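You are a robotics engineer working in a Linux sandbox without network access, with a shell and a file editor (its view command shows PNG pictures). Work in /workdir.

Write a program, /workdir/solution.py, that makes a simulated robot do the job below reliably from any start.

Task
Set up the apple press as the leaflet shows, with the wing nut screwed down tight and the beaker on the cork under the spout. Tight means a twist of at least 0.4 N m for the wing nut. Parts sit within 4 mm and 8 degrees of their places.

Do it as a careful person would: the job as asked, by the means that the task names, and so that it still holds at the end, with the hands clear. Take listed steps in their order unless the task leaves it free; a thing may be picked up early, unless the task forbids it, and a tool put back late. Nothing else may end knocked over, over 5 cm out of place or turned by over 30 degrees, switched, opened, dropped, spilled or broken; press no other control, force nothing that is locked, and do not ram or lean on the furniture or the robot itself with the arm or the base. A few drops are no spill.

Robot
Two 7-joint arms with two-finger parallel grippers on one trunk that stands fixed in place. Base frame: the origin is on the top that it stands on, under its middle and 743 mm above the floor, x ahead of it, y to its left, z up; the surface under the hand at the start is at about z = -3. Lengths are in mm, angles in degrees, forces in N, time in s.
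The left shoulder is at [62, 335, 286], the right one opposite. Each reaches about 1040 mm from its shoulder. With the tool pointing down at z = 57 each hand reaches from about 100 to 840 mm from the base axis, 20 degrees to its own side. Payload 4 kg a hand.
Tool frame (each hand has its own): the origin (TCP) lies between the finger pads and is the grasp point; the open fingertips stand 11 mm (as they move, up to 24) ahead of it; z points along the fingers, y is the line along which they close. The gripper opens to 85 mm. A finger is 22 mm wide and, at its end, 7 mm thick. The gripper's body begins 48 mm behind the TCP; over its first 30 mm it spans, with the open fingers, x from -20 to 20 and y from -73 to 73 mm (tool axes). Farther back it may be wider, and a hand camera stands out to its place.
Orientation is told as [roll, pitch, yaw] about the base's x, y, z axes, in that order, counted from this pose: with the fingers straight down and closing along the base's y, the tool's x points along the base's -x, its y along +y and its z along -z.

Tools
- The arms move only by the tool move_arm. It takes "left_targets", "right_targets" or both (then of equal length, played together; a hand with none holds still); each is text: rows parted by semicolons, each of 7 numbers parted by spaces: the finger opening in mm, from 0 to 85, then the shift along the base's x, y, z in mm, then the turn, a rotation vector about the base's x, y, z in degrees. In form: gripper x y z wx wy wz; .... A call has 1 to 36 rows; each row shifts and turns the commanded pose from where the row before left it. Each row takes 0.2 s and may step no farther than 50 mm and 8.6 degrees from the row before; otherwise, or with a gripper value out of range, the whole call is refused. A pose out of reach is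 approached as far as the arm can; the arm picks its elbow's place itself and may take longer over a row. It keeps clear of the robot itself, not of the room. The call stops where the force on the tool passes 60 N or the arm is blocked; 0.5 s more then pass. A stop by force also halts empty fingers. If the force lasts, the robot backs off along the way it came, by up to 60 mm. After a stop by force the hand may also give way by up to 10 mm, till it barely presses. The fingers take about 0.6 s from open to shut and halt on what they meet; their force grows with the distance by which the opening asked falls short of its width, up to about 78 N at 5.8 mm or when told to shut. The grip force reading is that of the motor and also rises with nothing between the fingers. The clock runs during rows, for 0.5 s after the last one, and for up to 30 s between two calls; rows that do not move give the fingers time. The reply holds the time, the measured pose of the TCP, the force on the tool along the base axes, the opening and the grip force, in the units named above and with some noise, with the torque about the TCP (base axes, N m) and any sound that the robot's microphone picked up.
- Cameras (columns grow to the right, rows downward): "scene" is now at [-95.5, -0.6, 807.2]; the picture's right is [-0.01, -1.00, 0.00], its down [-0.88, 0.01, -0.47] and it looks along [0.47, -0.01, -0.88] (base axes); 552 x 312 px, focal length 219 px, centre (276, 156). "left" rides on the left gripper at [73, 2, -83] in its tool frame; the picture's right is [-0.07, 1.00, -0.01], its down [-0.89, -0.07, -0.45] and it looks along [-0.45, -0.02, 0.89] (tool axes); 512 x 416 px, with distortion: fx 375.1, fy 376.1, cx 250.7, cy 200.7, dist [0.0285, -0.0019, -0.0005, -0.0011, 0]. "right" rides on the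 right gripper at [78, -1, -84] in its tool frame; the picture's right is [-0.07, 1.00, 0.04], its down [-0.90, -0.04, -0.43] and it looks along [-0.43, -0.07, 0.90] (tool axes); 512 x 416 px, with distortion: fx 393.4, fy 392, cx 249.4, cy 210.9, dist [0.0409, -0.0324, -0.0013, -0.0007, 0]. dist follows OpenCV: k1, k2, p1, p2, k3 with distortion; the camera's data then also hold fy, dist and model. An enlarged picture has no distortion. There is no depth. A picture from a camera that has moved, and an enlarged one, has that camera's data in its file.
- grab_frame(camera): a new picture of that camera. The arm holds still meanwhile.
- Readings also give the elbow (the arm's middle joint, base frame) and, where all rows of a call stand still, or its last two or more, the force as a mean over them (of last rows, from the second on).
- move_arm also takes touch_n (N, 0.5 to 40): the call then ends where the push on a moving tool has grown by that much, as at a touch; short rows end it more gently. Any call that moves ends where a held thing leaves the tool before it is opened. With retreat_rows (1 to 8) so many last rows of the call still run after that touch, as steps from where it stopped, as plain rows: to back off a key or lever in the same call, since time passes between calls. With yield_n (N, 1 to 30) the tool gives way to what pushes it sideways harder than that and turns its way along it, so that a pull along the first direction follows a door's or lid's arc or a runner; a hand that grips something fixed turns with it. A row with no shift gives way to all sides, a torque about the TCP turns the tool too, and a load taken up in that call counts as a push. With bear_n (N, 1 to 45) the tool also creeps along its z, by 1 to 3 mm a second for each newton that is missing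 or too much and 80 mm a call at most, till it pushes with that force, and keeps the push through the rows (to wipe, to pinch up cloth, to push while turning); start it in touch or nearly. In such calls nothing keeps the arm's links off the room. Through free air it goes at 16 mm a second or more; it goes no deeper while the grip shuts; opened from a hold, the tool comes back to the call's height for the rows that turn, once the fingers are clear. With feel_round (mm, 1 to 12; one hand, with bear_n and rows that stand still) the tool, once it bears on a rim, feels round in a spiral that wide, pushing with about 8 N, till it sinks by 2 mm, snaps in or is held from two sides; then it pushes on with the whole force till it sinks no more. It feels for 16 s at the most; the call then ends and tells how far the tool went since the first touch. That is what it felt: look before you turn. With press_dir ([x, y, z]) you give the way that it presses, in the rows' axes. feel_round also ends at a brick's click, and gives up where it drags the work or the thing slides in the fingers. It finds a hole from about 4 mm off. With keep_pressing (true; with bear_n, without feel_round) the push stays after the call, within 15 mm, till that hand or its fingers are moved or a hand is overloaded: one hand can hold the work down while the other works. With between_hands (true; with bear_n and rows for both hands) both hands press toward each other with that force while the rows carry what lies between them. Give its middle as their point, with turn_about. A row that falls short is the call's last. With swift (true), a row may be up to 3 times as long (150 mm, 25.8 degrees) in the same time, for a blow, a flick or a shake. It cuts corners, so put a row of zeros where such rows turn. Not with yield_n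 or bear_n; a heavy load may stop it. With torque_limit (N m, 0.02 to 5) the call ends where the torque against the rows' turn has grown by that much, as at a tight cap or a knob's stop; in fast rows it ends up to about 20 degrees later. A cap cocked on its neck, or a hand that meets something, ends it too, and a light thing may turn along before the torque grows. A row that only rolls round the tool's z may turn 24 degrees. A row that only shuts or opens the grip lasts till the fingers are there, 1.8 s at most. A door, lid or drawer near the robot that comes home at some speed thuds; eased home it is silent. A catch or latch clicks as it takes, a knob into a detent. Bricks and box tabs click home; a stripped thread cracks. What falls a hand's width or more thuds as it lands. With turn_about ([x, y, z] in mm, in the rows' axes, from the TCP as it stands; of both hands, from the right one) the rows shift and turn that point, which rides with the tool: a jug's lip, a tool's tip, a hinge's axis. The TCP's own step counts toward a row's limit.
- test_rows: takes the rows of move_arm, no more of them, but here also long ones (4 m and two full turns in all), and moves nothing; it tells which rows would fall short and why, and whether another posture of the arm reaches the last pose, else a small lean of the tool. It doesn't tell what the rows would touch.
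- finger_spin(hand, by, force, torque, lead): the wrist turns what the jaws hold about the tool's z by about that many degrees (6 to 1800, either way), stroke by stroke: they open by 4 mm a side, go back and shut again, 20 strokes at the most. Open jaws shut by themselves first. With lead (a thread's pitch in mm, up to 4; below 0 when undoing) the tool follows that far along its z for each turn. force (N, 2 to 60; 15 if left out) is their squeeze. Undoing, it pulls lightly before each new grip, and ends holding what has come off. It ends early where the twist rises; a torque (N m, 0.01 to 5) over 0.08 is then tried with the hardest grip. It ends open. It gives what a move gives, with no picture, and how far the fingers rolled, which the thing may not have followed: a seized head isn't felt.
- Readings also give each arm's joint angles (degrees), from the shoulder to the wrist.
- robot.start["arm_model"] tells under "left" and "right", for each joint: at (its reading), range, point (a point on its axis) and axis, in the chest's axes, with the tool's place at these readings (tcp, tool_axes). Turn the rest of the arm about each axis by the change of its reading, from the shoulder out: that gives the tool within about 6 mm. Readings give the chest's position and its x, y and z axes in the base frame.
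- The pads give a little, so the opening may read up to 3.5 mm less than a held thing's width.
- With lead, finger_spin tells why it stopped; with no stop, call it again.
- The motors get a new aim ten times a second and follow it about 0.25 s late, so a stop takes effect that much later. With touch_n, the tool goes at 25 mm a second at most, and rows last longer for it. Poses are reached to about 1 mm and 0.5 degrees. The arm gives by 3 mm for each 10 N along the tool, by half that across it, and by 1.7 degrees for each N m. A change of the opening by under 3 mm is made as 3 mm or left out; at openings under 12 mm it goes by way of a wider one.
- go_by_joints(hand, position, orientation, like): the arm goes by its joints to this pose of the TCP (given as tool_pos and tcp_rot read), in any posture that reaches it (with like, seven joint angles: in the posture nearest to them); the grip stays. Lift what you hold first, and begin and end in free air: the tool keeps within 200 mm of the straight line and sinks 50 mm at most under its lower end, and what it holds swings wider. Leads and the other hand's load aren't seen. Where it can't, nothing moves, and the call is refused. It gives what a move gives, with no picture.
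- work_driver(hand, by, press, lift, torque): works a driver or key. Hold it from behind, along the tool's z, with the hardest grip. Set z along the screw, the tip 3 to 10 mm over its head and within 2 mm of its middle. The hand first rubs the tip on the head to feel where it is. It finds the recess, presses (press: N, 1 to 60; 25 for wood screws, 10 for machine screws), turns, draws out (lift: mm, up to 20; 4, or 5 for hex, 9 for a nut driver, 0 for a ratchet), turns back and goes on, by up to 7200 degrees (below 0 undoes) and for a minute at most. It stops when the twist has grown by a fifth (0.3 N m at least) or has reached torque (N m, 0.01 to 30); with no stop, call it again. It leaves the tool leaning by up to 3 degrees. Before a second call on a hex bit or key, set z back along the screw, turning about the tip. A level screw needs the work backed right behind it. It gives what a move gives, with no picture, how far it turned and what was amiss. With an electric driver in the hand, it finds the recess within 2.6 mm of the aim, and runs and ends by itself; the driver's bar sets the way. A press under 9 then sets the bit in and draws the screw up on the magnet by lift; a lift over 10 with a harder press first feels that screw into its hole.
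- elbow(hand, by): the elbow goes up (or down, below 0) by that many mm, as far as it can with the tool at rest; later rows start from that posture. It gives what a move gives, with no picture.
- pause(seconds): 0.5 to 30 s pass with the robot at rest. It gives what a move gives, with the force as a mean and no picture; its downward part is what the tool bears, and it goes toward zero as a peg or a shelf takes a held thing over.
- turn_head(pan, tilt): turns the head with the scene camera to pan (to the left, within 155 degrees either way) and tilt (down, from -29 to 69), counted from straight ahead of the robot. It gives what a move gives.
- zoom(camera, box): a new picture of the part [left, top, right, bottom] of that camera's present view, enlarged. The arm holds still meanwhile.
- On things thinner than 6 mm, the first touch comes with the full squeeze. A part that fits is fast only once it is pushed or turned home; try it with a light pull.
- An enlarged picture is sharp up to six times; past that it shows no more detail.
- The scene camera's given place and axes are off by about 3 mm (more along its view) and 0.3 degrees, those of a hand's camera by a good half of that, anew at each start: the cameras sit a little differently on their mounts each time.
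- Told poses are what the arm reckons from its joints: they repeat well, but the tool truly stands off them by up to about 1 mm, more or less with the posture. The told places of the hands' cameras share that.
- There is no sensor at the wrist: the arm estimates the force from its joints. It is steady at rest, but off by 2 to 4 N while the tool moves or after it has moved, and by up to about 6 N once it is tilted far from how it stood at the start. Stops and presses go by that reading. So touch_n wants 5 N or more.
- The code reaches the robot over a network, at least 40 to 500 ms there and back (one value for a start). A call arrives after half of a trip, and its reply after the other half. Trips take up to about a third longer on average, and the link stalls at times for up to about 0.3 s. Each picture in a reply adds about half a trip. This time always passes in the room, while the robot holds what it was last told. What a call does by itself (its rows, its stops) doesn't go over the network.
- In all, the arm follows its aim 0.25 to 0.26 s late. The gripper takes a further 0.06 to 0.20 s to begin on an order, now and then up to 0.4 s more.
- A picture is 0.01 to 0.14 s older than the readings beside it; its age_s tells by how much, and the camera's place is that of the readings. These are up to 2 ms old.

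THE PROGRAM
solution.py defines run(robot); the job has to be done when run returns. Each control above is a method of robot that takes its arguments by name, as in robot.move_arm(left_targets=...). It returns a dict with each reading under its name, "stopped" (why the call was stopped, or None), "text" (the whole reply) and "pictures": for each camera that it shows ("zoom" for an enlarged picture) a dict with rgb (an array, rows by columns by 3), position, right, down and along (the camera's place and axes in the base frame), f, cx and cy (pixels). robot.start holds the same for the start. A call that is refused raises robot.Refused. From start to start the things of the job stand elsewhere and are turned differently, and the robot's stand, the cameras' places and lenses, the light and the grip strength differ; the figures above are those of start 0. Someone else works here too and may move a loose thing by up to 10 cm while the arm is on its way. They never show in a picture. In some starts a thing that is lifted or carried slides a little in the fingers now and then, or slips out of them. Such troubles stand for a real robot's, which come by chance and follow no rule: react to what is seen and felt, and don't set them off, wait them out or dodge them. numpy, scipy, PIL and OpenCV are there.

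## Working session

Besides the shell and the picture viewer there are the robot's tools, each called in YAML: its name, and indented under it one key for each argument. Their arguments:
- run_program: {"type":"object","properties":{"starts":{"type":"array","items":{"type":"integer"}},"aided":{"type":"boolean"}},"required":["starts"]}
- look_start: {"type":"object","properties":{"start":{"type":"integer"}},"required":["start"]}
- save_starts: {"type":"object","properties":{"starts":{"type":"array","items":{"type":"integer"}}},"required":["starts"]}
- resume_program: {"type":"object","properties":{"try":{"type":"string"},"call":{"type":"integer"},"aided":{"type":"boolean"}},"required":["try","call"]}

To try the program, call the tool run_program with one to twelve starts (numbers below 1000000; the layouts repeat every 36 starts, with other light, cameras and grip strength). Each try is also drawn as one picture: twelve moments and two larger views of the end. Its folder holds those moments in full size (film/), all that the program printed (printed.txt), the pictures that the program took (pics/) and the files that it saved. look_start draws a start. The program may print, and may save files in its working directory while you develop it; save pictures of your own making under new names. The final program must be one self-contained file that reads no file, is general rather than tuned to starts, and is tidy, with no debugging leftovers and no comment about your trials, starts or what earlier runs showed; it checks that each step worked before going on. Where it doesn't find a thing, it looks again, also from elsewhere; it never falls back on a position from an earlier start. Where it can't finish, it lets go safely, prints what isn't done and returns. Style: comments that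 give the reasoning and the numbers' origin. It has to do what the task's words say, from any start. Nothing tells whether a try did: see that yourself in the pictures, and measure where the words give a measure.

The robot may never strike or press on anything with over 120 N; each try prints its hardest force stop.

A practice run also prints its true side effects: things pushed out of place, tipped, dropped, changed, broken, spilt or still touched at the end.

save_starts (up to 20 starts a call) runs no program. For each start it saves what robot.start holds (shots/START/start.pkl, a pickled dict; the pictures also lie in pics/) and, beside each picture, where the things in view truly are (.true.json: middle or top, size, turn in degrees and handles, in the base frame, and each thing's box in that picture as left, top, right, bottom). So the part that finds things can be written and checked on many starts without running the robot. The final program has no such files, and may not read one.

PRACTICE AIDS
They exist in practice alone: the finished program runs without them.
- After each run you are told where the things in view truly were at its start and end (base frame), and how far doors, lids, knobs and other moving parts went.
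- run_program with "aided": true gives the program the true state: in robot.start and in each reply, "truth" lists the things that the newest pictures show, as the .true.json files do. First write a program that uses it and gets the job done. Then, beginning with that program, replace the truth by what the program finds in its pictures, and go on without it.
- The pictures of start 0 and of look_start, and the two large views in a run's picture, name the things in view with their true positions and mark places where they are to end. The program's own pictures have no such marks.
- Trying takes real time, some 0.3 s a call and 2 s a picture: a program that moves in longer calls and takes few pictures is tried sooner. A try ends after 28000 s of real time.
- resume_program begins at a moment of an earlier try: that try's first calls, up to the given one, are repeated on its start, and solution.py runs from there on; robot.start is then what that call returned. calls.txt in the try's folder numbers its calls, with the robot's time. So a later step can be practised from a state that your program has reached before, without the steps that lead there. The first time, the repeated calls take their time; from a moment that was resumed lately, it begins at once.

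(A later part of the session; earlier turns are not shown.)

```bash
cd /workdir/dev; wc -l src/*; cat src/10_geom.py src/20_shapes.py src/30_vision.py
```

```text
   171 src/10_geom.py
   146 src/20_shapes.py
   249 src/30_vision.py
   153 src/35_find.py
   109 src/40_arm.py
   135 src/45_motion.py
   264 src/50_plan.py
   273 src/55_grasp.py
   205 src/60_eyes.py
   196 src/70_job.py
   155 src/80_run.py
  2056 total
import collections
import contextlib
import copy
import functools
import itertools

import cv2
import numpy as np
from scipy import ndimage, signal
from scipy.sparse.csgraph import dijkstra
from scipy.spatial.distance import cdist
from scipy.spatial.transform import Rotation

# --------------------------------------------------------------------------------------
# Geometry. Lengths are in mm, angles in degrees; a pose is a 4 x 4 matrix.
# --------------------------------------------------------------------------------------

UP = np.array([0.0, 0.0, 1.0])


def shift(x=0.0, y=0.0, z=0.0):
    pose = np.eye(4)
    pose[:3, 3] = x, y, z
    return pose


def turn(x=0.0, y=0.0, z=0.0):
    """The pose that turns by this rotation vector."""
    pose = np.eye(4)
    pose[:3, :3] = cv2.Rodrigues(np.radians([x, y, z]))[0]
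    return pose


def inverse(pose):
    return np.linalg.inv(pose)


def apply(pose, points):
    return np.asarray(points, float) @ pose[:3, :3].T + pose[:3, 3]


def norm(vectors):
    return np.sqrt(np.sum(np.square(vectors), axis=-1))


def wrap(angle, period=360):
    return (angle + period / 2) % period - period / 2


def yaw_of(pose):
    return np.degrees(np.arctan2(pose[1, 0], pose[0, 0]))


def tilt_of(pose):
    return np.degrees(np.arccos(np.clip(pose[2, 2], -1, 1)))


def step_between(a, b):
    """The shift and the rotation vector, in base axes, that lead from pose a to pose b."""
    spin = Rotation.from_matrix(b[:3, :3] @ a[:3, :3].T).as_rotvec(degrees=True)
    return b[:3, 3] - a[:3, 3], spin


def stepped(pose, move, spin=(0, 0, 0)):
    """The pose shifted, and turned about its own origin, in base axes."""
    out = turn(*spin) @ pose
    out[:3, 3] = pose[:3, 3] + move
    return out


def between(a, b, share):
    move, spin = step_between(a, b)
    return stepped(a, move * share, spin * share)


def slab(start, ray, low, high):
    """The stretch of t over which start + t * ray lies between low and high."""
    ray = np.where(np.abs(ray) < 1e-9, 1e-9, ray)
    a, b = (low - start) / ray, (high - start) / ray
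    return np.minimum(a, b), np.maximum(a, b)


def line_samples(a, b):
    """Points along an edge with its direction; the rounded corners are left out."""
    a, b = np.array(a, float), np.array(b, float)
    length = norm(b - a)
    count = int(np.clip(length // 3, 1, 30))
    along = (np.arange(count) + 1.0) / (count + 1)
    return np.c_[a + along[:, None] * (b - a), np.tile((b - a) / length, (count, 1))]


class Box:
    """A solid between two corners."""

    def __init__(self, low, high):
        self.low, self.high = np.minimum(low, high) * 1.0, np.maximum(low, high) * 1.0
        self.corners = np.array(list(itertools.product(*zip(self.low, self.high))))
        self.rims = np.vstack([line_samples(a, b)
                               for a, b in itertools.combinations(self.corners, 2)
                               if np.count_nonzero(a != b) == 1])

    def edges(self, eye):
        return self.rims

    def distance(self, points):
        out = np.maximum(self.low - points, points - self.high)
        return norm(np.maximum(out, 0)) + np.minimum(out.max(axis=-1), 0)

    def hides(self, points, eye):
        enter, leave = slab(points, eye - points, self.low + GRAZE, self.high - GRAZE)
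        return np.maximum(enter.max(axis=1), 0) < np.minimum(leave.min(axis=1), 1)


class Tube:
    """An upright disc or ring; with y_from, only the part beyond that y."""

    def __init__(self, inner, outer, bottom, top, centre=(0, 0), y_from=-1e6):
        self.inner, self.outer, self.bottom, self.top = inner, outer, bottom, top
        self.centre, self.y_from = np.array([*centre, 0.0]), y_from
        rims = []
        for z, radius in itertools.product((bottom, top), (inner, outer)):
            if radius:
                a = np.linspace(0, 2 * np.pi, int(np.clip(2 * radius, 28, 90)), endpoint=False)
                ring = np.c_[radius * np.cos(a), radius * np.sin(a), 0 * a + z,
                             -np.sin(a), np.cos(a), 0 * a]
                rims.append(ring[ring[:, 1] > y_from])
        if y_from > -outer:
            rims += [line_samples((side * inner, y_from, z), (side * outer, y_from, z))
                     for side in (-1, 1) for z in (bottom, top)]
        self.rims = np.vstack(rims) + np.r_[self.centre, 0, 0, 0]

    def edges(self, eye):
        """The rims, and the two upright lines where the wall turns away from the eye."""
        to_eye = (eye - self.centre)[:2]
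        half = np.arccos(min(1.0, self.outer / norm(to_eye)))
        out = [self.rims]
        for a in np.arctan2(to_eye[1], to_eye[0]) + np.array([-half, half]):
            x, y = self.centre[:2] + self.outer * np.array([np.cos(a), np.sin(a)])
            if half > 0.5 and y > self.y_from:
                out.append(line_samples((x, y, self.bottom), (x, y, self.top)))
        return np.vstack(out)

    def distance(self, points):
        radius, z = norm((points - self.centre)[..., :2]), points[..., 2]
        side = np.maximum(radius - self.outer, self.y_from - points[..., 1])
        if self.inner:
            side = np.maximum(side, self.inner - radius)
        up = np.maximum(self.bottom - z, z - self.top)
        return (np.hypot(np.maximum(side, 0), np.maximum(up, 0))
                + np.minimum(np.maximum(side, up), 0))

    def hides(self, points, eye):
        start, ray = points - self.centre, eye - points
        a = np.sum(ray[:, :2] ** 2, axis=1) + 1e-9
        b = np.sum(ray[:, :2] * start[:, :2], axis=1)
        c = np.sum(start[:, :2] ** 2, axis=1)

        def within(radius):
            root = np.sqrt(np.maximum(b * b - a * (c - radius ** 2), 0))
            return (-b - root) / a, (-b + root) / a

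        spans = np.array([slab(start[:, 2], ray[:, 2], self.bottom + GRAZE, self.top - GRAZE),
                          slab(start[:, 1], ray[:, 1], self.y_from + GRAZE, 1e6),
                          within(self.outer - GRAZE)])
        enter = np.maximum(spans[:, 0].max(axis=0), 0)
        leave = np.minimum(spans[:, 1].min(axis=0), 1)
        bore = within(self.inner and self.inner + GRAZE)
        return (enter < leave) & ((enter < bore[0]) | (leave > bore[1]))


GRAZE = 0.05   # a line of sight may graze a solid this deep, so that no edge hides itself


# --------------------------------------------------------------------------------------
# The kit and the hand as solids. The kit's sizes were measured in enlarged pictures from
# several sides, at scale 1; the whole kit may be some percent larger or smaller. Each
# part's origin is on its underside. The press's origin is on the table under the spindle,
# with x along the spout; a half-moon's origin is the middle of its circle.
# --------------------------------------------------------------------------------------

TRAY_FLOOR, TRAY_RIM, SPINDLE_TOP = 82, 94, 246
CORK_X, CORK_TOP = 118, 13

SOLIDS = {
    "press": [Box((-90, -84.5, 0), (164.5, 84.5, 12)),                  # base board
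              Tube(0, 33, 12.7, CORK_TOP, centre=(CORK_X, 0)),
              Tube(0, 71.1, 77, TRAY_FLOOR), Tube(71, 75, 77, TRAY_RIM),
              Box((75, -11, 72), (106, 11, 87)),                        # spout
              Tube(0, 7, TRAY_FLOOR, 216), Tube(0, 5.7, 216, 243),      # shank and thread
              Tube(0, 4.8, 243, SPINDLE_TOP)],                          # plain tip
    "drain board": [Tube(13.9, 67, 0, 8), Tube(8, 14, 0, 19), Tube(8, 11, 19, 22)],
    "basket": [Tube(55, 61, 0, 70), Tube(15.5, 55.1, 0, 54),            # staves and pulp
               Tube(60.9, 62, 6, 16), Tube(60.9, 62, 48, 58)],          # hoops
    "half-moon": [Tube(9, 53, 0, 9.6, y_from=1), Box((-38, 14, 9.5), (38, 34, 23.5))],
    "block": [Box((-42, -10, 0), (42, 10, 20))],
    "pressure plate": [Tube(15.9, 39, 0, 6), Tube(8, 16, 0, 20)],
    "wing nut": [Tube(6.3, 13, 0, 19.5), Box((12.3, -4.4, 4.7), (41.5, 4.4, 23)),
                 Box((-12.3, -4.4, 4.7), (-41.5, 4.4, 23))],
    "beaker": [Tube(25.7, 28, 0, 51.5), Tube(0, 25.8, 0, 3)],
}

# The press is bolted square to its bench, so the bench is told in the press's frame. Behind
# it are the wall and a shelf on brackets; to both sides stand benches with other things.
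BENCH = Box((-675, -395, -1), (715, 500, 0))
SURROUNDINGS = [*(Box((-1500, y, z), (1500, 700, 1500))
                  for y, z in ((515, -50), (460, 605), (410, 660), (365, 715))),
                Box((-1500, -400, -50), (-890, 500, 300)), Box((930, -400, -50), (1500, 500, 300))]
# The leaflet is an A3 sheet that leans back; the thick slab takes in the easel behind it.
SHEET, EASEL = Box((-211, 0, 0), (211, 1, 298)), Box((-214, -3, 0), (214, 170, 301))
SHEET_LEAN = 27


class Thing:
    """Solids at a pose and a scale."""

    def __init__(self, kind, pose, scale=1.0, solids=None):
        self.kind, self.pose, self.scale = kind, pose, scale
        self.solids = solids or SOLIDS[kind]
        self.outline = np.vstack([solid.rims[:, :3] for solid in self.solids])
        self.middle = (self.outline.min(axis=0) + self.outline.max(axis=0)) / 2
        self.reach = norm(self.outline - self.middle).max()

    @property
    def frame(self):
        return self.pose * [self.scale, self.scale, self.scale, 1]

    @property
    def centre(self):
        return apply(self.frame, self.middle)

    @property
    def radius(self):
        return self.reach * self.scale

    @property
    def points(self):
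        return apply(self.frame, self.outline)

    @property
    def balls(self):
        """Balls that enclose the edges, one for each cell of a coarse grid."""
        cells = np.floor((self.outline - self.middle * [1, 1, 0]) / 40)
        groups = [self.points[(cells == cell).all(axis=1)] for cell in np.unique(cells, axis=0)]
        return np.array([[*group.mean(axis=0), norm(group - group.mean(axis=0)).max()]
                         for group in groups])

    def at(self, pose, scale=None):
        moved = copy.copy(self)
        moved.pose, moved.scale = pose, scale or self.scale
        return moved

    def distance(self, points):
        local = apply(inverse(self.frame), points)
        return self.scale * np.min([solid.distance(local) for solid in self.solids], axis=0)

    def gap_to(self, other, far=30.0):
        """The free gap to another thing, below 0 where they overlap and `far` at the most."""
        gap = far
        if norm(self.centre - other.centre) < self.radius + other.radius + far:
            for a, b in ((self, other), (other, self)):
                points = a.points
                near = points[norm(points - b.centre) < b.radius + far]
                gap = min(gap, b.distance(near).min(initial=far))
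        return gap

    def hides(self, points, eye):
        hidden = np.zeros(len(points), bool)
        near = balls_hide(np.r_[self.centre, self.radius + 2][None], points, eye)
        if near.any():
            back = inverse(self.frame)
            local, eye = apply(back, points[near]), apply(back, eye)
            hidden[near] = np.any([solid.hides(local, eye) for solid in self.solids], axis=0)
        return hidden

    def edges(self, eye):
        """Edge points and directions, in the thing's own frame, that face this eye."""
        eye = apply(inverse(self.frame), eye)
        edges = np.vstack([solid.edges(eye) for solid in self.solids])
        return edges[~np.any([solid.hides(edges[:, :3], eye) for solid in self.solids], axis=0)]


def balls_hide(balls, points, eye):
    """Which points lie behind any of the balls (rows of x, y, z, radius)."""
    rays, centres = points - eye, balls[:, :3] - eye
    square = np.sum(rays ** 2, axis=1)[:, None]
    dots = rays @ centres.T
    t = np.clip(dots / square, 0, 1)
    miss = np.sum(centres ** 2, axis=1) - 2 * t * dots + t * t * square
    return (miss < balls[:, 3] ** 2).any(axis=1)


def fingertip(opening):
    """How far the tips stand ahead of the TCP: each finger swings on a link of 57 mm."""
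    return np.sqrt(57.15 ** 2 - (opening / 2 - 5) ** 2) - 32.4


PAD_HALF, PAD_LENGTH, PAD_THICK, PAD_RUBBER = 11, 37.5, 6.65, 1.55


@functools.lru_cache(maxsize=None)
def gripper(opening, camera=None):
    """The gripper in its tool frame, as the other hand's camera shows it from two sides."""
    y, tip = opening / 2, fingertip(opening)
    solids = [Box((-20, -73, -100), (20, 73, -48)), Tube(0, 39, -170, -100),
              Box((-55, -18, -126), (-31, 18, -84))]                    # plug housing
    for side in (-1, 1):
        solids += [Box((-PAD_HALF, side * y, tip - PAD_LENGTH),
                       (PAD_HALF, side * (y + PAD_THICK), tip)),
                   Box((-7.5, side * (y + 6), tip - 40), (7.5, side * (y + 12.5), tip - 5)),
                   Box((-14, side * y, tip - 56), (14, side * (y + 31), tip - 38)),
                   Box((-18, side * y, -60), (18, side * min(73, y + 46), tip - 53))]
    if camera:
        x, y, z = camera
        solids += [Box((x - 16, y - 18, z - 34), (x + 26, y + 18, z + 8)),
                   Box((35, -12, -134), (x, 12, z - 16)),               # its bracket
                   Box((35, -50, -170), (80, 50, -138))]                # the wrist's housing
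    return Thing("hand", np.eye(4), solids=solids)


# --------------------------------------------------------------------------------------
# Measuring in pictures: a thing's edges are laid over the picture and moved until they
# lie on its steps of colour. Steps are taken between logarithms, so that neither the
# light nor a colour cast matters.
# --------------------------------------------------------------------------------------

CLEAR_STEP = 0.04   # a step of log colour per pixel that stands out of the cameras' grain


class View:
    """A picture without distortion, and what of the robot stood in the way when it was taken."""

    def __init__(self, camera, picture, error=(0, 0, 0), balls=None, hands=()):
        self.camera, self.balls, self.hands = camera, balls, list(hands)
        self.pose = shift(*(np.array(picture["position"]) + error))
        self.pose[:3, :3] = np.c_[picture["right"], picture["down"], picture["along"]]
        self.focal = picture["f"]
        self.tool = self.width = None   # of the hand that took it
        self.middle = np.array([picture["cx"], picture["cy"]]) - 0.5
        self.rgb = np.asarray(picture["rgb"])
        self.size = np.array(self.rgb.shape[1::-1])

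    @property
    def eye(self):
        return self.pose[:3, 3]

    def image(self):
        floor = 6 + 0.1 * np.median(self.rgb)   # keeps the grain in dark places small
        return np.log(cv2.GaussianBlur(self.rgb.astype(np.float32), (0, 0), 0.7) + float(floor))

    def project(self, points):
        local = (points - self.eye) @ self.pose[:3, :3]
        return local[..., :2] / np.maximum(local[..., 2:], 1) * self.focal + self.middle

    def sample(self, pixels):
        """The log colour at an array (rows, columns, 2) of pixels."""
        return cv2.remap(self.image, pixels.astype(np.float32), None, cv2.INTER_LINEAR,
                         borderMode=cv2.BORDER_REPLICATE)

    def sees(self, points, screens=()):
        pixels = self.project(points)
        seen = np.all((pixels > 2) & (pixels < self.size - 3), axis=1)
        if self.balls is not None:
            seen[seen] = ~balls_hide(self.balls, points[seen], self.eye)
        for screen in [*self.hands, *screens]:
            seen[seen] = ~screen.hides(points[seen], self.eye)
        return seen

    def sees_map(self, points, screens=()):
        """The same for a fine grid of points, of which every fourth is tested."""
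        coarse = points[2::4, 2::4]
        seen = self.sees(coarse.reshape(-1, 3), screens).reshape(coarse.shape[:2])
        seen = ndimage.binary_erosion(seen, border_value=1)
        return cv2.resize(seen.astype(np.float32), points.shape[1::-1]) > 0.5


class Probe:
    """One thing's visible edges in one view, with the picture's steps across each of them."""

    def __init__(self, view, place, x, screens, reach):
        thing = place(x, view)
        edges = thing.edges(view.eye)
        self.share = 0.0
        if len(edges):
            seen = view.sees(apply(thing.frame, edges[:, :3]), screens)
            edges, self.share = edges[seen], seen.mean()
        self.count = len(edges)
        if not self.count:
            return
        self.points = points = apply(thing.frame, edges[:, :3])
        pixels = view.project(points)
        along = view.project(apply(thing.frame, edges[:, :3] + edges[:, 3:])) - pixels
        along /= norm(along)[:, None] + 1e-9
        across = along[:, ::-1] * [1, -1]
        self.pixels = pixels
        self.per_mm = view.focal / np.median(norm(points - view.eye))
        # How far each edge point moves across its edge for a unit of each parameter.
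        self.slopes = np.stack(
            [np.sum((view.project(apply(place(x + step, view).frame, edges[:, :3])) - pixels)
                    * across, axis=1) / 1e-3 for step in 1e-3 * np.eye(len(x))], axis=1)
        span = np.ceil(min(reach * self.per_mm, 150) + 4)
        self.offsets = np.arange(-span, span + 0.1, 0.5)
        line = pixels[:, None] + across[:, None] * self.offsets[:, None]
        colour = sum(view.sample(line + along[:, None] * k) for k in (-1.5, 0, 1.5)) / 3
        steps = 2 * norm(ndimage.gaussian_filter1d(colour, 1.2, axis=1, order=1))
        self.strength = steps ** 2 / (steps ** 2 + CLEAR_STEP ** 2)
        self.peaks = self.strength * (steps >= ndimage.maximum_filter1d(steps, 5, axis=1))

    def nearest(self, width):
        """For each edge point, the offset and the weight of the best step near it."""
        width = max(width * self.per_mm, 1.0)
        score = self.peaks * np.exp(-0.5 * (self.offsets / width) ** 2)
        return self.offsets[score.argmax(axis=1)], score.max(axis=1)

    def votes(self, changes, width):
        """How well the edges would lie on steps after each of these parameter changes."""
        width = 2 * max(width * self.per_mm, 1.0)
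        bell = np.exp(-0.5 * (np.arange(-int(2 * width), int(2 * width) + 1) / width) ** 2)
        spread = np.exp(ndimage.grey_dilation(np.log(self.peaks + 0.02),
                                              structure=np.log(bell)[None], mode="nearest"))
        rows = np.arange(0, self.count, 1 + self.count // 250)
        columns = 2 * (changes @ self.slopes[rows].T - self.offsets[0]) + 0.5
        columns = np.clip(columns, 0, len(self.offsets) - 1).astype(int)
        return spread[rows, columns].mean(axis=1) * self.count


Fit = collections.namedtuple("Fit", "x support share probes")


def fit(views, models, spread, search=None, start=None):
    """Finds the parameters x that lay the models' edges on the pictures.

    A model is (place, screens): place(x, view) gives the thing, and the screens may hide it.
    `spread` is how far each parameter is expected to be from 0. A wide random search over
    `search` comes first, because an edge easily locks on to its neighbour; least squares
    follow. Support is the mean weight of the edges (0 to 1), share the part of them in sight.
    """
    spread = np.array(spread, float)
    search = spread if search is None else np.array(search, float)
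    x = np.zeros(len(spread)) if start is None else np.array(start, float)
    random = np.random.default_rng(0)

    def probe(reach):
        probes = [Probe(view, place, x, screens, reach)
                  for view in views for place, screens in models]
        return [p for p in probes if p.count]

    for part in (1.0, 0.4) if search.any() else ():
        probes = probe(4 * part * search.max())
        if probes:
            draws = np.vstack([np.zeros(len(x)), random.normal(size=(2500, len(x)))])
            changes = draws * search * part
            votes = sum(p.votes(changes, 0.2 * part * search.max()) for p in probes)
            x = x + changes[np.argmax(votes * (1 - 0.01 * norm(draws * (search > 0)) ** 2))]
    for width in (1.0, 0.7, 0.5, 0.4, 0.4):
        probes = probe(3 * width)
        if not probes:
            return Fit(x, 0.0, 0.0, [])
        matrix, pull = np.diag(spread ** -2.0), -x / spread ** 2
        for p in probes:
            offset, weight = p.nearest(width)
            # An edge point is good to a pixel, and to 0.6 mm for the sake of the bevels; as
            # neighbours err alike, all of them count as 30 at the most.
            weight = weight / (1 + (0.6 * p.per_mm) ** 2) * min(1, 30 / p.count)
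            matrix += p.slopes.T @ (p.slopes * weight[:, None])
            pull += p.slopes.T @ (offset * weight)
        x = x + np.linalg.solve(matrix, pull)
    support = np.concatenate([p.nearest(0.6)[1] for p in probes]).mean()
    return Fit(x, support, max(p.share for p in probes), probes)


def grid(x_range, y_range, pitch):
    """Points (rows, columns, 3) over a rectangle at z = 0."""
    x, y = np.meshgrid(np.arange(*x_range, pitch), np.arange(*y_range, pitch), indexing="ij")
    return np.dstack([x, y, 0.0 * x])


def find_tray(view):
    """The middle of the press's tray: a green disc of 150 mm with no green around it."""
    points = grid((-200, 950), (-800, 800), 5) + [0, 0, TRAY_FLOOR]
    seen = view.sees(points.reshape(-1, 3)).reshape(points.shape[:2])
    if not seen.any():
        return None
    colour = view.sample(view.project(points))
    green = colour[..., 1] - colour[..., 0]
    green = np.clip((green - np.median(green[seen]) - 0.15) / 0.2, 0, 1) * seen
    radius = norm(grid((-110, 111), (-110, 111), 5))
    disc, ring = radius < 70, (radius > 88) & (radius < 110)
    score = cv2.filter2D(green, -1, disc / disc.sum() - ring / ring.sum())
    return points.reshape(-1, 3)[score.argmax()] if score.max() > 0.3 else None


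def fit_press(view, wide, tray):
    """The press's place, turn and scale, from an enlarged picture and one of the whole bench."""
    found = []
    for scale in (0.94, 1.0, 1.06):
        # Up or down the line of sight to the tray at this scale; then all the way round.
        ray = tray - view.eye
        x, y, _ = view.eye + ray * (scale * 86 + TABLE_GUESS - view.eye[2]) / ray[2]
        bowl = Thing("press", shift(x, y, TABLE_GUESS), scale, SOLIDS["press"][2:4])
        result = fit([view], [(sized(bowl), ())], (6, 6, 1e-3, 2))
        found.append((result.support, sized(bowl)(result.x, view)))
    bowl = max(found, key=lambda item: item[0])[1]
    board = Thing("press", bowl.pose, bowl.scale, [SOLIDS["press"][k] for k in (0, 1, 4)])
    bench = Thing("bench", bowl.pose, solids=[BENCH])
    scores = []
    for yaw in range(0, 360, 2):
        probes = [(Probe(picture, sized(thing), np.array([0, 0, yaw, 0.0]), [bowl], 3 * slack), slack)
                  for picture, thing, slack in ((view, board, 2), (wide, bench, 6))]
        scores.append(sum(p.nearest(slack)[1].sum() / (p.count + 40)
                          for p, slack in probes if p.count))
    press = Thing("press", bowl.pose @ turn(z=2 * np.argmax(scores)), bowl.scale)
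    result = fit([view], [(sized(press), ())], (2, 2, 2, 1))
    return sized(press)(result.x, view), result


TABLE_GUESS = -3.0   # the task's height of the table, till it is measured


def sized(thing):
    """A model that slides (x, y), turns (yaw) and grows (percent) on the table."""
    return lambda x, view: thing.at(stepped(thing.pose, (x[0], x[1], 0), (0, 0, x[2])),
                                    thing.scale * (1 + x[3] / 100))


def upright(thing):
    """A model that shifts (x, y, z) and turns about the vertical."""
    return lambda x, view: thing.at(stepped(thing.pose, x[:3], (0, 0, x[3])))


def floating(thing):
    """A model that shifts (x, y, z) and turns about all three axes, round its middle."""
    pivot = shift(*thing.centre)
    return lambda x, view: thing.at(shift(*x[:3]) @ pivot @ turn(*x[3:]) @ inverse(pivot)
                                    @ thing.pose)


def gripped(held):
    """A model that shifts (x, y, z) in the tool frame and turns about the pads' ends."""
    pivot = shift(z=15)
    return lambda x, view: held.at(view.tool @ shift(*x[:3]) @ pivot @ turn(*x[3:])
                                   @ inverse(pivot) @ held.pose)


def pad(width, side):
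    """A finger's pad: black rubber on a grey plate.

    It is built four times too large and scaled down, which puts more points on its short edges.
    """
    tip, y = fingertip(width), width / 2
    corners = [((-PAD_HALF, side * (y + a), tip - PAD_LENGTH), (PAD_HALF, side * (y + b), tip))
               for a, b in ((0, PAD_RUBBER), (PAD_RUBBER, PAD_THICK))]
    return Thing("hand", np.eye(4), 1 / 4, [Box(*np.multiply(each, 4)) for each in corners])


def fit_pads(views):
    """How far a hand's camera is from its told place (tool axes), by where it sees the pads."""
    def finger(side):
        pads = {view: pad(view.width, side) for view in views}
        return lambda x, view: pads[view].at(view.tool @ shift(x[0], x[1] + side * x[3], x[2]))

    # Only the pads' ends tell the error along the fingers, so that needs several first guesses.
    results = [fit(views, [(finger(-1), ()), (finger(1), ())], (3, 3, 6, 0.3), (2, 2, 1.5, 0.3),
                   (0, 0, z, 0)) for z in (0, -3, 3, -6, 6)]
    result = max(results, key=lambda each: each.support)
    return -result.x[:3], result
```

```bash
cd /workdir/dev; cat src/35_find.py src/40_arm.py src/45_motion.py
```

```text
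# --------------------------------------------------------------------------------------
# Finding parts: the picture is redrawn as a map of the table, rims and patches of colour
# in the map suggest parts, and each suggestion has to pass a fit of all its edges.
# --------------------------------------------------------------------------------------

MAP_PITCH = 2.0
# The radius and height of each round part's plainest rim; the basket's is the hole in the pulp.
RIMS = {"drain board": (67, 6), "basket": (15.5, 54), "pressure plate": (39, 4), "beaker": (27, 51)}
# Each part's shade, its lightness counted from the bench's, and the spread from light to light.
SHADES = {"drain board": ((-0.65, 0.60, 0.43), (0.30, 0.13, 0.25)),
          "half-moon": ((-0.75, 0.62, 0.42), (0.34, 0.17, 0.25)),
          "basket": ((-0.25, 0.33, 0.60), (0.30, 0.13, 0.25)),
          "block": ((-1.15, 0.38, 0.31), (0.35, 0.14, 0.25)),
          "pressure plate": ((-0.95, -0.32, 0.32), (0.35, 0.15, 0.25)),
          "wing nut": ((-0.80, 1.05, 0.19), (0.40, 0.26, 0.30)),
          "beaker": ((-0.15, 0.10, 0.20), (0.30, 0.08, 0.12))}


def shades(view, points):
    """Log lightness, log red over green, and log green over blue."""
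    red, green, blue = np.moveaxis(view.sample(view.project(points)), -1, 0)
    return np.dstack([(red + green + blue) / 3, red - green, green - blue])


def contrast(a, b):
    """How far two shades are apart; red against green is what shadows change least."""
    return norm((a - b) * [1, 3, 1])


def mean_under(values, seen, mask):
    """The mean of a map's seen values under a sliding mask; it fades where little is seen."""
    total, weight = (signal.fftconvolve(a, b[::-1, ::-1], "same")
                     for a, b in ((values * seen, mask), (seen, np.abs(mask))))
    return total.real / np.maximum(weight, 0.6 * np.abs(mask).sum())


def suggestions(view, table, part, screens):
    """Poses on the table (a grid of points) at which the view may show this part."""
    radius, height = np.multiply(RIMS.get(part.kind, (0, 12)), part.scale)
    points = table + height * UP
    seen, shade = view.sees_map(points, screens), shades(view, points)
    window = grid((-80, 81), (-80, 81), MAP_PITCH)
    if radius:
        # Squared as complex numbers, the steps across a rim agree whichever side is lighter.
        dx, dy = np.gradient(shade, axis=(0, 1))
        steps = np.sum((dx + 1j * dy) ** 2, axis=-1)
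        ring = (np.exp(-2j * np.arctan2(window[..., 1], window[..., 0]))
                * (np.abs(norm(window) - radius) < 1.5 * MAP_PITCH))
        yaws, scores = [0], [mean_under(steps / (np.abs(steps) + CLEAR_STEP ** 2), seen, ring)]
    else:
        yaws, scores = range(0, 360 if part.kind == "half-moon" else 180, 15), []
        # The wood's shade is the median over 200 mm, as the arms cast wide shadows.
        wood = np.where(seen[..., None], shade, np.median(shade[seen], axis=0))[::8, ::8]
        wood = cv2.resize(ndimage.median_filter(wood, (13, 13, 1)), seen.shape[::-1])
        like = np.clip((contrast(shade, wood) - 0.2) / 0.6, 0, 1)
        for yaw in yaws:
            out = part.at(turn(z=yaw)).distance(window + 7 * UP)
            scores.append(mean_under(like, seen, 1.0 * (out < 0))
                          - mean_under(like, seen, 1.0 * (np.abs(out - 9) < 5)))
    scores = np.array(scores)
    best = scores.max(axis=0)
    peaks = np.argwhere((best == ndimage.maximum_filter(best, 15)) & (best > 0.25))
    peaks = sorted(map(tuple, peaks), key=lambda at: -best[at])[:3 if radius else 7]
    heading = np.degrees(np.arctan2(*(table[1, 0] - table[0, 0])[1::-1]))
    return [(best[at], shift(*table[at]) @ turn(z=heading + yaws[np.argmax(scores[:, at[0], at[1]])]))
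            for at in peaks]


def settle(views, part, screens, reach, height=1e-3):
    """Fits a resting part that may be off by `reach` sideways and by `height` up or down."""
    spin = 1e-3 if part.kind in RIMS else 1.3 * reach
    model = upright(part)
    result = fit(views, [(model, screens)], (reach, reach, height, spin))
    return model(result.x, None), result


def stands_out(view, part, screens):
    """How cleanly a part's outline parts its shade from the wood's, and how like that shade is."""
    points = grid((-120, 120), (-120, 120), MAP_PITCH) + [*part.centre[:2], part.pose[2, 3] - 0.5]
    seen, shade = view.sees_map(points, screens), shades(view, points)
    covered = part.hides(points.reshape(-1, 3), view.eye).reshape(seen.shape)
    away = ndimage.distance_transform_edt(~covered) * MAP_PITCH
    inside, outside = covered & seen, (away > 2) & (away < 9) & seen
    if inside.sum() <= 0.3 * covered.sum() or outside.sum() < 50:
        return 0.0, 0.0
    own, wood = (np.median(shade[mask & seen], axis=0) for mask in (covered, ~covered & (away < 60)))
    nearer = contrast(shade, own) < contrast(shade, wood)
    mean, spread = SHADES[part.kind]
    odd = norm((own - wood * [1, 0, 0] - mean) / spread)
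    return nearer[inside].mean() - nearer[outside].mean(), 1 / (1 + (odd / 3) ** 4)


def overlap(part, other):
    """Whether two things would take up the same piece of the table."""
    points = apply(part.pose, grid((-70, 70), (-70, 70), 4).reshape(-1, 3) + 2 * UP)
    points = points[part.distance(points) < 3]
    return np.sum(other.distance(points) < 1) > 0.3 * len(points)


def bench_map(press, pitch, margin=25):
    """A grid of points on the bench's top."""
    return apply(press.pose, grid(*np.c_[BENCH.low + margin, BENCH.high - margin][:2], pitch))


def find_parts(views, press, kinds, screens, least):
    """The parts of these kinds that lie on the bench, the surest first."""
    found, bench = [], bench_map(press, MAP_PITCH)
    for view in views:
        seen = view.sees_map(bench, screens)
        if seen.sum() < 2000:
            continue
        table = bench[ndimage.find_objects(ndimage.maximum_filter(seen, 41).astype(int))[0]]
        for kind in kinds:
            sample = Thing(kind, np.eye(4), press.scale)
            for score, pose in suggestions(view, table, sample, screens):
                part, result = settle([view], sample.at(pose), screens, 2 if kind in RIMS else 4)
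                clean, like = stands_out(view, part, screens)
                found.append((result.support * np.sqrt(result.share) * like
                              * (score if kind == "basket" else clean), part))
    parts = []
    for merit, part in sorted(found, key=lambda each: -each[0]):
        if merit > least and not any(overlap(part, other) or overlap(other, part)
                                     for other in [*parts, *screens]):
            parts.append(part)
    return parts


def find_leaflet(view, press):
    """The leaflet behind the press, by the foot of its sheet: paper is bluer than wood."""
    points = bench_map(press, 4)
    seen = view.sees_map(points, [press])
    if not seen.any():
        return None
    blue = view.sample(view.project(points)) @ [-1, 0, 1.3]
    paper = np.clip((blue - np.percentile(blue[seen], 40) - 0.2) / 0.08, -1, 1)
    behind = apply(inverse(press.pose), points)[..., 1] > 100
    guesses = []
    for yaw, scale in itertools.product(range(-21, 22, 3), (0.94, 1.0, 1.06)):
        x, y, _ = np.moveaxis(apply(turn(z=-yaw), grid((-300, 301), (-160, 161), 4)), -1, 0)
        beyond = np.abs(x) - SHEET.high[0] * scale
        # Paper along the foot, none in front of it and none to its sides.
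        score = behind * sum(weight * mean_under(paper, seen, 1.0 * mask) for weight, mask in (
            (0.5, (beyond < 0) & (y > 0) & (y < 20)), (-0.3, (beyond < 0) & (y < 0) & (y > -20)),
            (-0.2, (np.abs(beyond - 20) < 15) & (y > 0) & (y < 24))))
        pose = shift(*points.reshape(-1, 3)[score.argmax()]) @ turn(z=yaw_of(press.pose) + yaw)
        guesses.append((score.max(), Thing("leaflet", pose @ turn(x=-SHEET_LEAN), scale, [SHEET])))
    score, sheet = max(guesses, key=lambda each: each[0])
    result = fit([view], [(sized(sheet), [press])], (8, 4, 1.5, 3))
    sheet = sized(sheet)(result.x, view)
    sure = score > 0.55 and result.support > 0.65 and result.share > 0.55
    return Thing("leaflet", sheet.pose, sheet.scale, [EASEL]) if sure else None


# --------------------------------------------------------------------------------------
# The arms' kinematics. The robot does not keep its links off the room, so the program
# picks every posture itself and checks it first, with the arm as a string of balls.
# --------------------------------------------------------------------------------------

DOWN = np.diag([-1.0, 1, -1, 1])   # the tool's axes at roll = pitch = yaw = 0
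JOINT_MARGIN = 2.0                 # degrees kept from each joint's end

# Balls in the tool frame that enclose the fingers, gripper, camera and wrist housing.
HAND_BALLS = np.array([[0, -28, -2, 30], [0, 28, -2, 30], [0, -40, -62, 44], [0, 40, -62, 44],
                       [-10, 0, -115, 52], [80, 0, -98, 32], [55, -25, -153, 36],
                       [55, 25, -153, 36], [0, 0, -185, 43], [0, 0, -230, 43]], float)
# Balls on the links: from which joint to which, how far between them, how far along the
# first one's axis (the joints' housings stand out sideways), and the radius.
LINK_BALLS = np.array([[0, 1, 0.5, 0, 50], [1, 3, 0, -25, 52], [1, 3, 0, 25, 52]]
                      + [[1, 3, t, 0, r] for t, r in zip(np.arange(1, 8) / 8,
                                                         (66, 60, 52, 50, 52, 60, 66))]
                      + [[3, 5, 0, -25, 52], [3, 5, 0, 25, 52]]
                      + [[3, 5, t, 0, r] for t, r in zip(np.arange(1, 7) / 7,
                                                         (66, 60, 50, 44, 44, 52))]
                      + [[5, 6, 0, -20, 44], [5, 6, 0, 20, 44], [5, 6, 0.25, 0, 52]])
SHOULDER, FOREARM = 3, 13   # so many balls stay at the shoulder; the first beyond the elbow
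WRIST = np.r_[:len(LINK_BALLS), len(LINK_BALLS) + np.array([8, 9])]   # all up to the gripper


def column(bottom, top, radius):
    """Balls along a line."""
    count = int(norm(np.subtract(top, bottom)) / radius * 1.3) + 2
    return np.c_[np.linspace(bottom, top, count), np.full(count, radius)]


class Chain:
    """One arm's joints, from robot.start["arm_model"]; postures come in rows of seven."""

    def __init__(self, start, side):
        model = start["arm_model"][side]
        chest = shift(*start["chest position"])
        chest[:3, :3] = np.transpose(start["chest axes"])
        self.at, self.ends = np.array(model["at"]), np.transpose(model["range"])
        self.points = apply(chest, model["point"])
        self.axes = np.array(model["axis"]) @ chest[:3, :3].T
        self.axes /= norm(self.axes)[:, None]
        self.cross = np.array([np.cross(np.eye(3), axis) for axis in self.axes])
        self.tcp = apply(chest, model["tcp"])
        self.tool = Rotation.from_matrix(
            chest[:3, :3] @ np.transpose(model["tool_axes"])).as_matrix()
        self.foot = self.points[0] * [1, 1, 0]

    def forward(self, postures):
        """The tool poses, and a point on and the direction of each joint's axis."""
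        angles = np.radians(np.atleast_2d(postures) - self.at)[:, :, None, None]
        count = len(angles)
        turns = (np.eye(3) + np.sin(angles) * self.cross
                 + (1 - np.cos(angles)) * (self.cross @ self.cross))
        rotation, offset = np.tile(np.eye(3), (count, 1, 1)), np.zeros((count, 3))
        points, axes = np.empty((2, count, 7, 3))
        for j in range(7):
            points[:, j], axes[:, j] = rotation @ self.points[j] + offset, rotation @ self.axes[j]
            rotation = rotation @ turns[:, j]
            offset = points[:, j] - rotation @ self.points[j]
        poses = np.tile(np.eye(4), (count, 1, 1))
        poses[:, :3, :3], poses[:, :3, 3] = rotation @ self.tool, rotation @ self.tcp + offset
        return poses, points, axes

    def solve(self, seeds, poses, rounds=40, margin=JOINT_MARGIN):
        """Damped least squares from each seed; also which seeds arrived.

        It takes the least joint motion, as the arm itself does when it follows rows.
        """
        postures = np.array(np.atleast_2d(seeds), float)
        poses = np.broadcast_to(poses, (len(postures), 4, 4))
        busy = np.arange(len(postures))
        for _ in range(rounds):
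            tools, points, axes = self.forward(postures[busy])
            turns = poses[busy, :3, :3] @ tools[:, :3, :3].transpose(0, 2, 1)
            # 300 mm weigh as much as a radian.
            error = np.c_[(poses[busy, :3, 3] - tools[:, :3, 3]) / 300,
                          Rotation.from_matrix(turns).as_rotvec()]
            on = norm(error) > 5e-4
            busy, error = busy[on], error[on]
            if not len(busy):
                break
            slopes = np.dstack([np.cross(axes, tools[:, None, :3, 3] - points) / 300, axes])[on]
            damping = (1e-4 + 0.02 * norm(error))[:, None, None] * np.eye(6)
            step = (slopes @ np.linalg.solve(slopes.transpose(0, 2, 1) @ slopes + damping,
                                             error[..., None]))[..., 0]
            step /= np.maximum(1, 2 * np.abs(step).max(axis=1, keepdims=True))
            postures[busy] = np.clip(postures[busy] + np.degrees(step),
                                     self.ends[0] + margin, self.ends[1] - margin)
        return postures, ~np.isin(np.arange(len(postures)), busy)

    def balls(self, postures, carried=HAND_BALLS):
        """The balls (posture, ball, 4) of the links and of what the tool carries."""
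        tools, points, axes = self.forward(postures)
        a, b = LINK_BALLS[:, 0].astype(int), LINK_BALLS[:, 1].astype(int)
        links = (points[:, a] + LINK_BALLS[:, 2:3] * (points[:, b] - points[:, a])
                 + LINK_BALLS[:, 3:4] * axes[:, a])
        hand = carried[:, :3] @ tools[:, :3, :3].transpose(0, 2, 1) + tools[:, None, :3, 3]
        radii = np.r_[LINK_BALLS[:, 4], carried[:, 3]]
        return np.dstack([np.hstack([links, hand]), np.tile(radii, (len(tools), 1))])


# The trunk: a drum and a plate at the origin, and the head's mast, which leans back.
TRUNK = Thing("trunk", np.eye(4),
              solids=[Tube(0, 58, -10, 60), Box((-125, -35, 55), (70, 35, 102))])
MAST = column((-10, 0, 100), (-150, 0, 740), 32)
FOOT_PLATE = Box((-50, -50, -12), (50, 50, 4))   # under each arm


# --------------------------------------------------------------------------------------
# Driving an arm.
# --------------------------------------------------------------------------------------

MAX_ROWS, MAX_TURN, MAX_OPENING = 36, 8.0, 85.0   # move_arm's limits, the turn rounded down
TOUCH = 8.0   # N; twice what the force reading is off by while the tool moves


class Trouble(Exception):
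    """A step has not gone as planned; the job looks again and makes a new plan."""


class Arm:
    """One arm: its readings, the pose it was last told to take (aim), and what it holds."""

    def __init__(self, robot, readings, side):
        self.robot, self.readings, self.side = robot, readings, side
        self.chain = Chain(robot.start, side)
        self.lens = View(side, readings["pictures"][side])
        self.mount = inverse(self.pose) @ self.lens.pose
        self.camera_error = np.zeros(3)   # tool axes
        self.aim, self.opening = self.pose, MAX_OPENING
        self.held = self.grasp = None     # a thing, with its pose in the tool frame
        self.way_out = []                 # poses that lead back to free air
        self.team = [self]                # with the other arm while that shares the load

    def read(self, name):
        return np.array(self.readings[f"{self.side}_{name}"], float)

    @property
    def pose(self):
        pose = shift(*self.read("tool_pos"))
        pose[:3, :3] = Rotation.from_euler("xyz", self.read("tcp_rot"), degrees=True).as_matrix()
        return pose @ DOWN

    @property
    def posture(self):
        return self.read("joint angles")

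    @property
    def width(self):
        return float(self.read("gripper_width"))

    @property
    def post(self):
        """Balls round the part of the arm that never moves away: foot to shoulder."""
        return column(self.chain.foot, self.chain.points[1], 52)

    @property
    def body(self):
        """Balls round the arm as it stands."""
        return self.balls(self.posture, self.held)[0]

    def balls(self, postures, held=None):
        carried = np.vstack([HAND_BALLS, held.balls]) if held else HAND_BALLS
        return self.chain.balls(postures, carried)

    def hand(self, pose, opening):
        return gripper(round(opening), tuple(self.mount[:3, 3].round())).at(pose)

    def call(self, tool, **arguments):
        reply = getattr(self.robot, tool)(**arguments)
        self.readings.update(reply)
        return reply["stopped"]

    def rows(self, poses):
        """The rows that lead through the poses, as text, and the line that they give.

        The robot rounds each row to 0.1, so each one makes up for the rounding before it.
        """
        rows, trail = [], [self.aim]
        for pose in poses:
            move, spin = np.round(step_between(trail[-1], pose), 1)
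            rows.append(" ".join(f"{value:.1f}" for value in (self.opening, *move, *spin)))
            for _ in range(40):
                trail.append(stepped(trail[-1], move / 40, spin / 40))
        return "; ".join(rows), np.array(trail)

    def play(self, poses, **limits):
        """Runs a row to each pose; tells whether one of the limits ended the rows."""
        for first in range(0, len(poses), MAX_ROWS):
            motion = np.array(poses[first:first + MAX_ROWS]) @ inverse(self.aim)
            texts, trails = zip(*(arm.rows(motion @ arm.aim) for arm in self.team))
            targets = {f"{arm.side}_targets": text for arm, text in zip(self.team, texts)}
            stopped = self.call("move_arm", **targets, **limits)
            for arm, trail in zip(self.team, trails):
                # After a stop the robot's aim lies on the rows' line, as far as the tool got.
                miss = np.square((trail - arm.pose) * [100, 100, 100, 1]).sum(axis=(1, 2))
                arm.aim = trail[miss.argmin() if stopped else -1]
                if stopped and "now the measured one" in stopped:
                    arm.aim = arm.pose
            if stopped and (not limits or "left the tool" in stopped):
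                raise Trouble(f"the {self.side} arm was stopped: {stopped}")
            if stopped:
                return True
        return False

    def move(self, *poses, pace=25, **limits):
        """Straight lines through the poses, at `pace` mm a row."""
        steps = []
        for a, b in zip([self.aim, *poses], poses):
            move, spin = step_between(a, b)
            count = int(max(norm(move) / pace, norm(spin) / MAX_TURN)) + 1
            steps += [between(a, b, (k + 1) / count) for k in range(count)]
        return self.play(steps, **limits)

    def grip(self, opening):
        for arm in self.team:
            arm.opening = min(opening, MAX_OPENING)
        self.play([self.aim] * 2)

    def back_out(self):
        """Leaves a narrow place by the way it came, without turning."""
        way, self.way_out = self.way_out, []
        if way:
            self.move(*(stepped(self.aim, (pose - self.aim)[:3, 3]) for pose in way), pace=12)

    def swing(self, posture, splits=3):
        """Goes to a posture on the straight line between the joint angles."""
        pose = self.chain.forward(posture)[0][0]
        angles = Rotation.from_matrix((pose @ DOWN)[:3, :3]).as_euler("xyz", degrees=True)
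        try:
            stopped = self.call("go_by_joints", hand=self.side, position=pose[:3, 3].tolist(),
                                orientation=angles.tolist(), like=posture.tolist())
            self.aim = self.pose if stopped else pose
        except self.robot.Refused:
            # It takes shorter swings more readily, and a very short one is a straight line.
            if splits:
                self.swing((self.posture + posture) / 2, splits - 1)
                return self.swing(posture, splits - 1)
            stopped = self.move(pose)
        if stopped:
            raise Trouble(f"the {self.side} arm did not get there: {stopped}")
```

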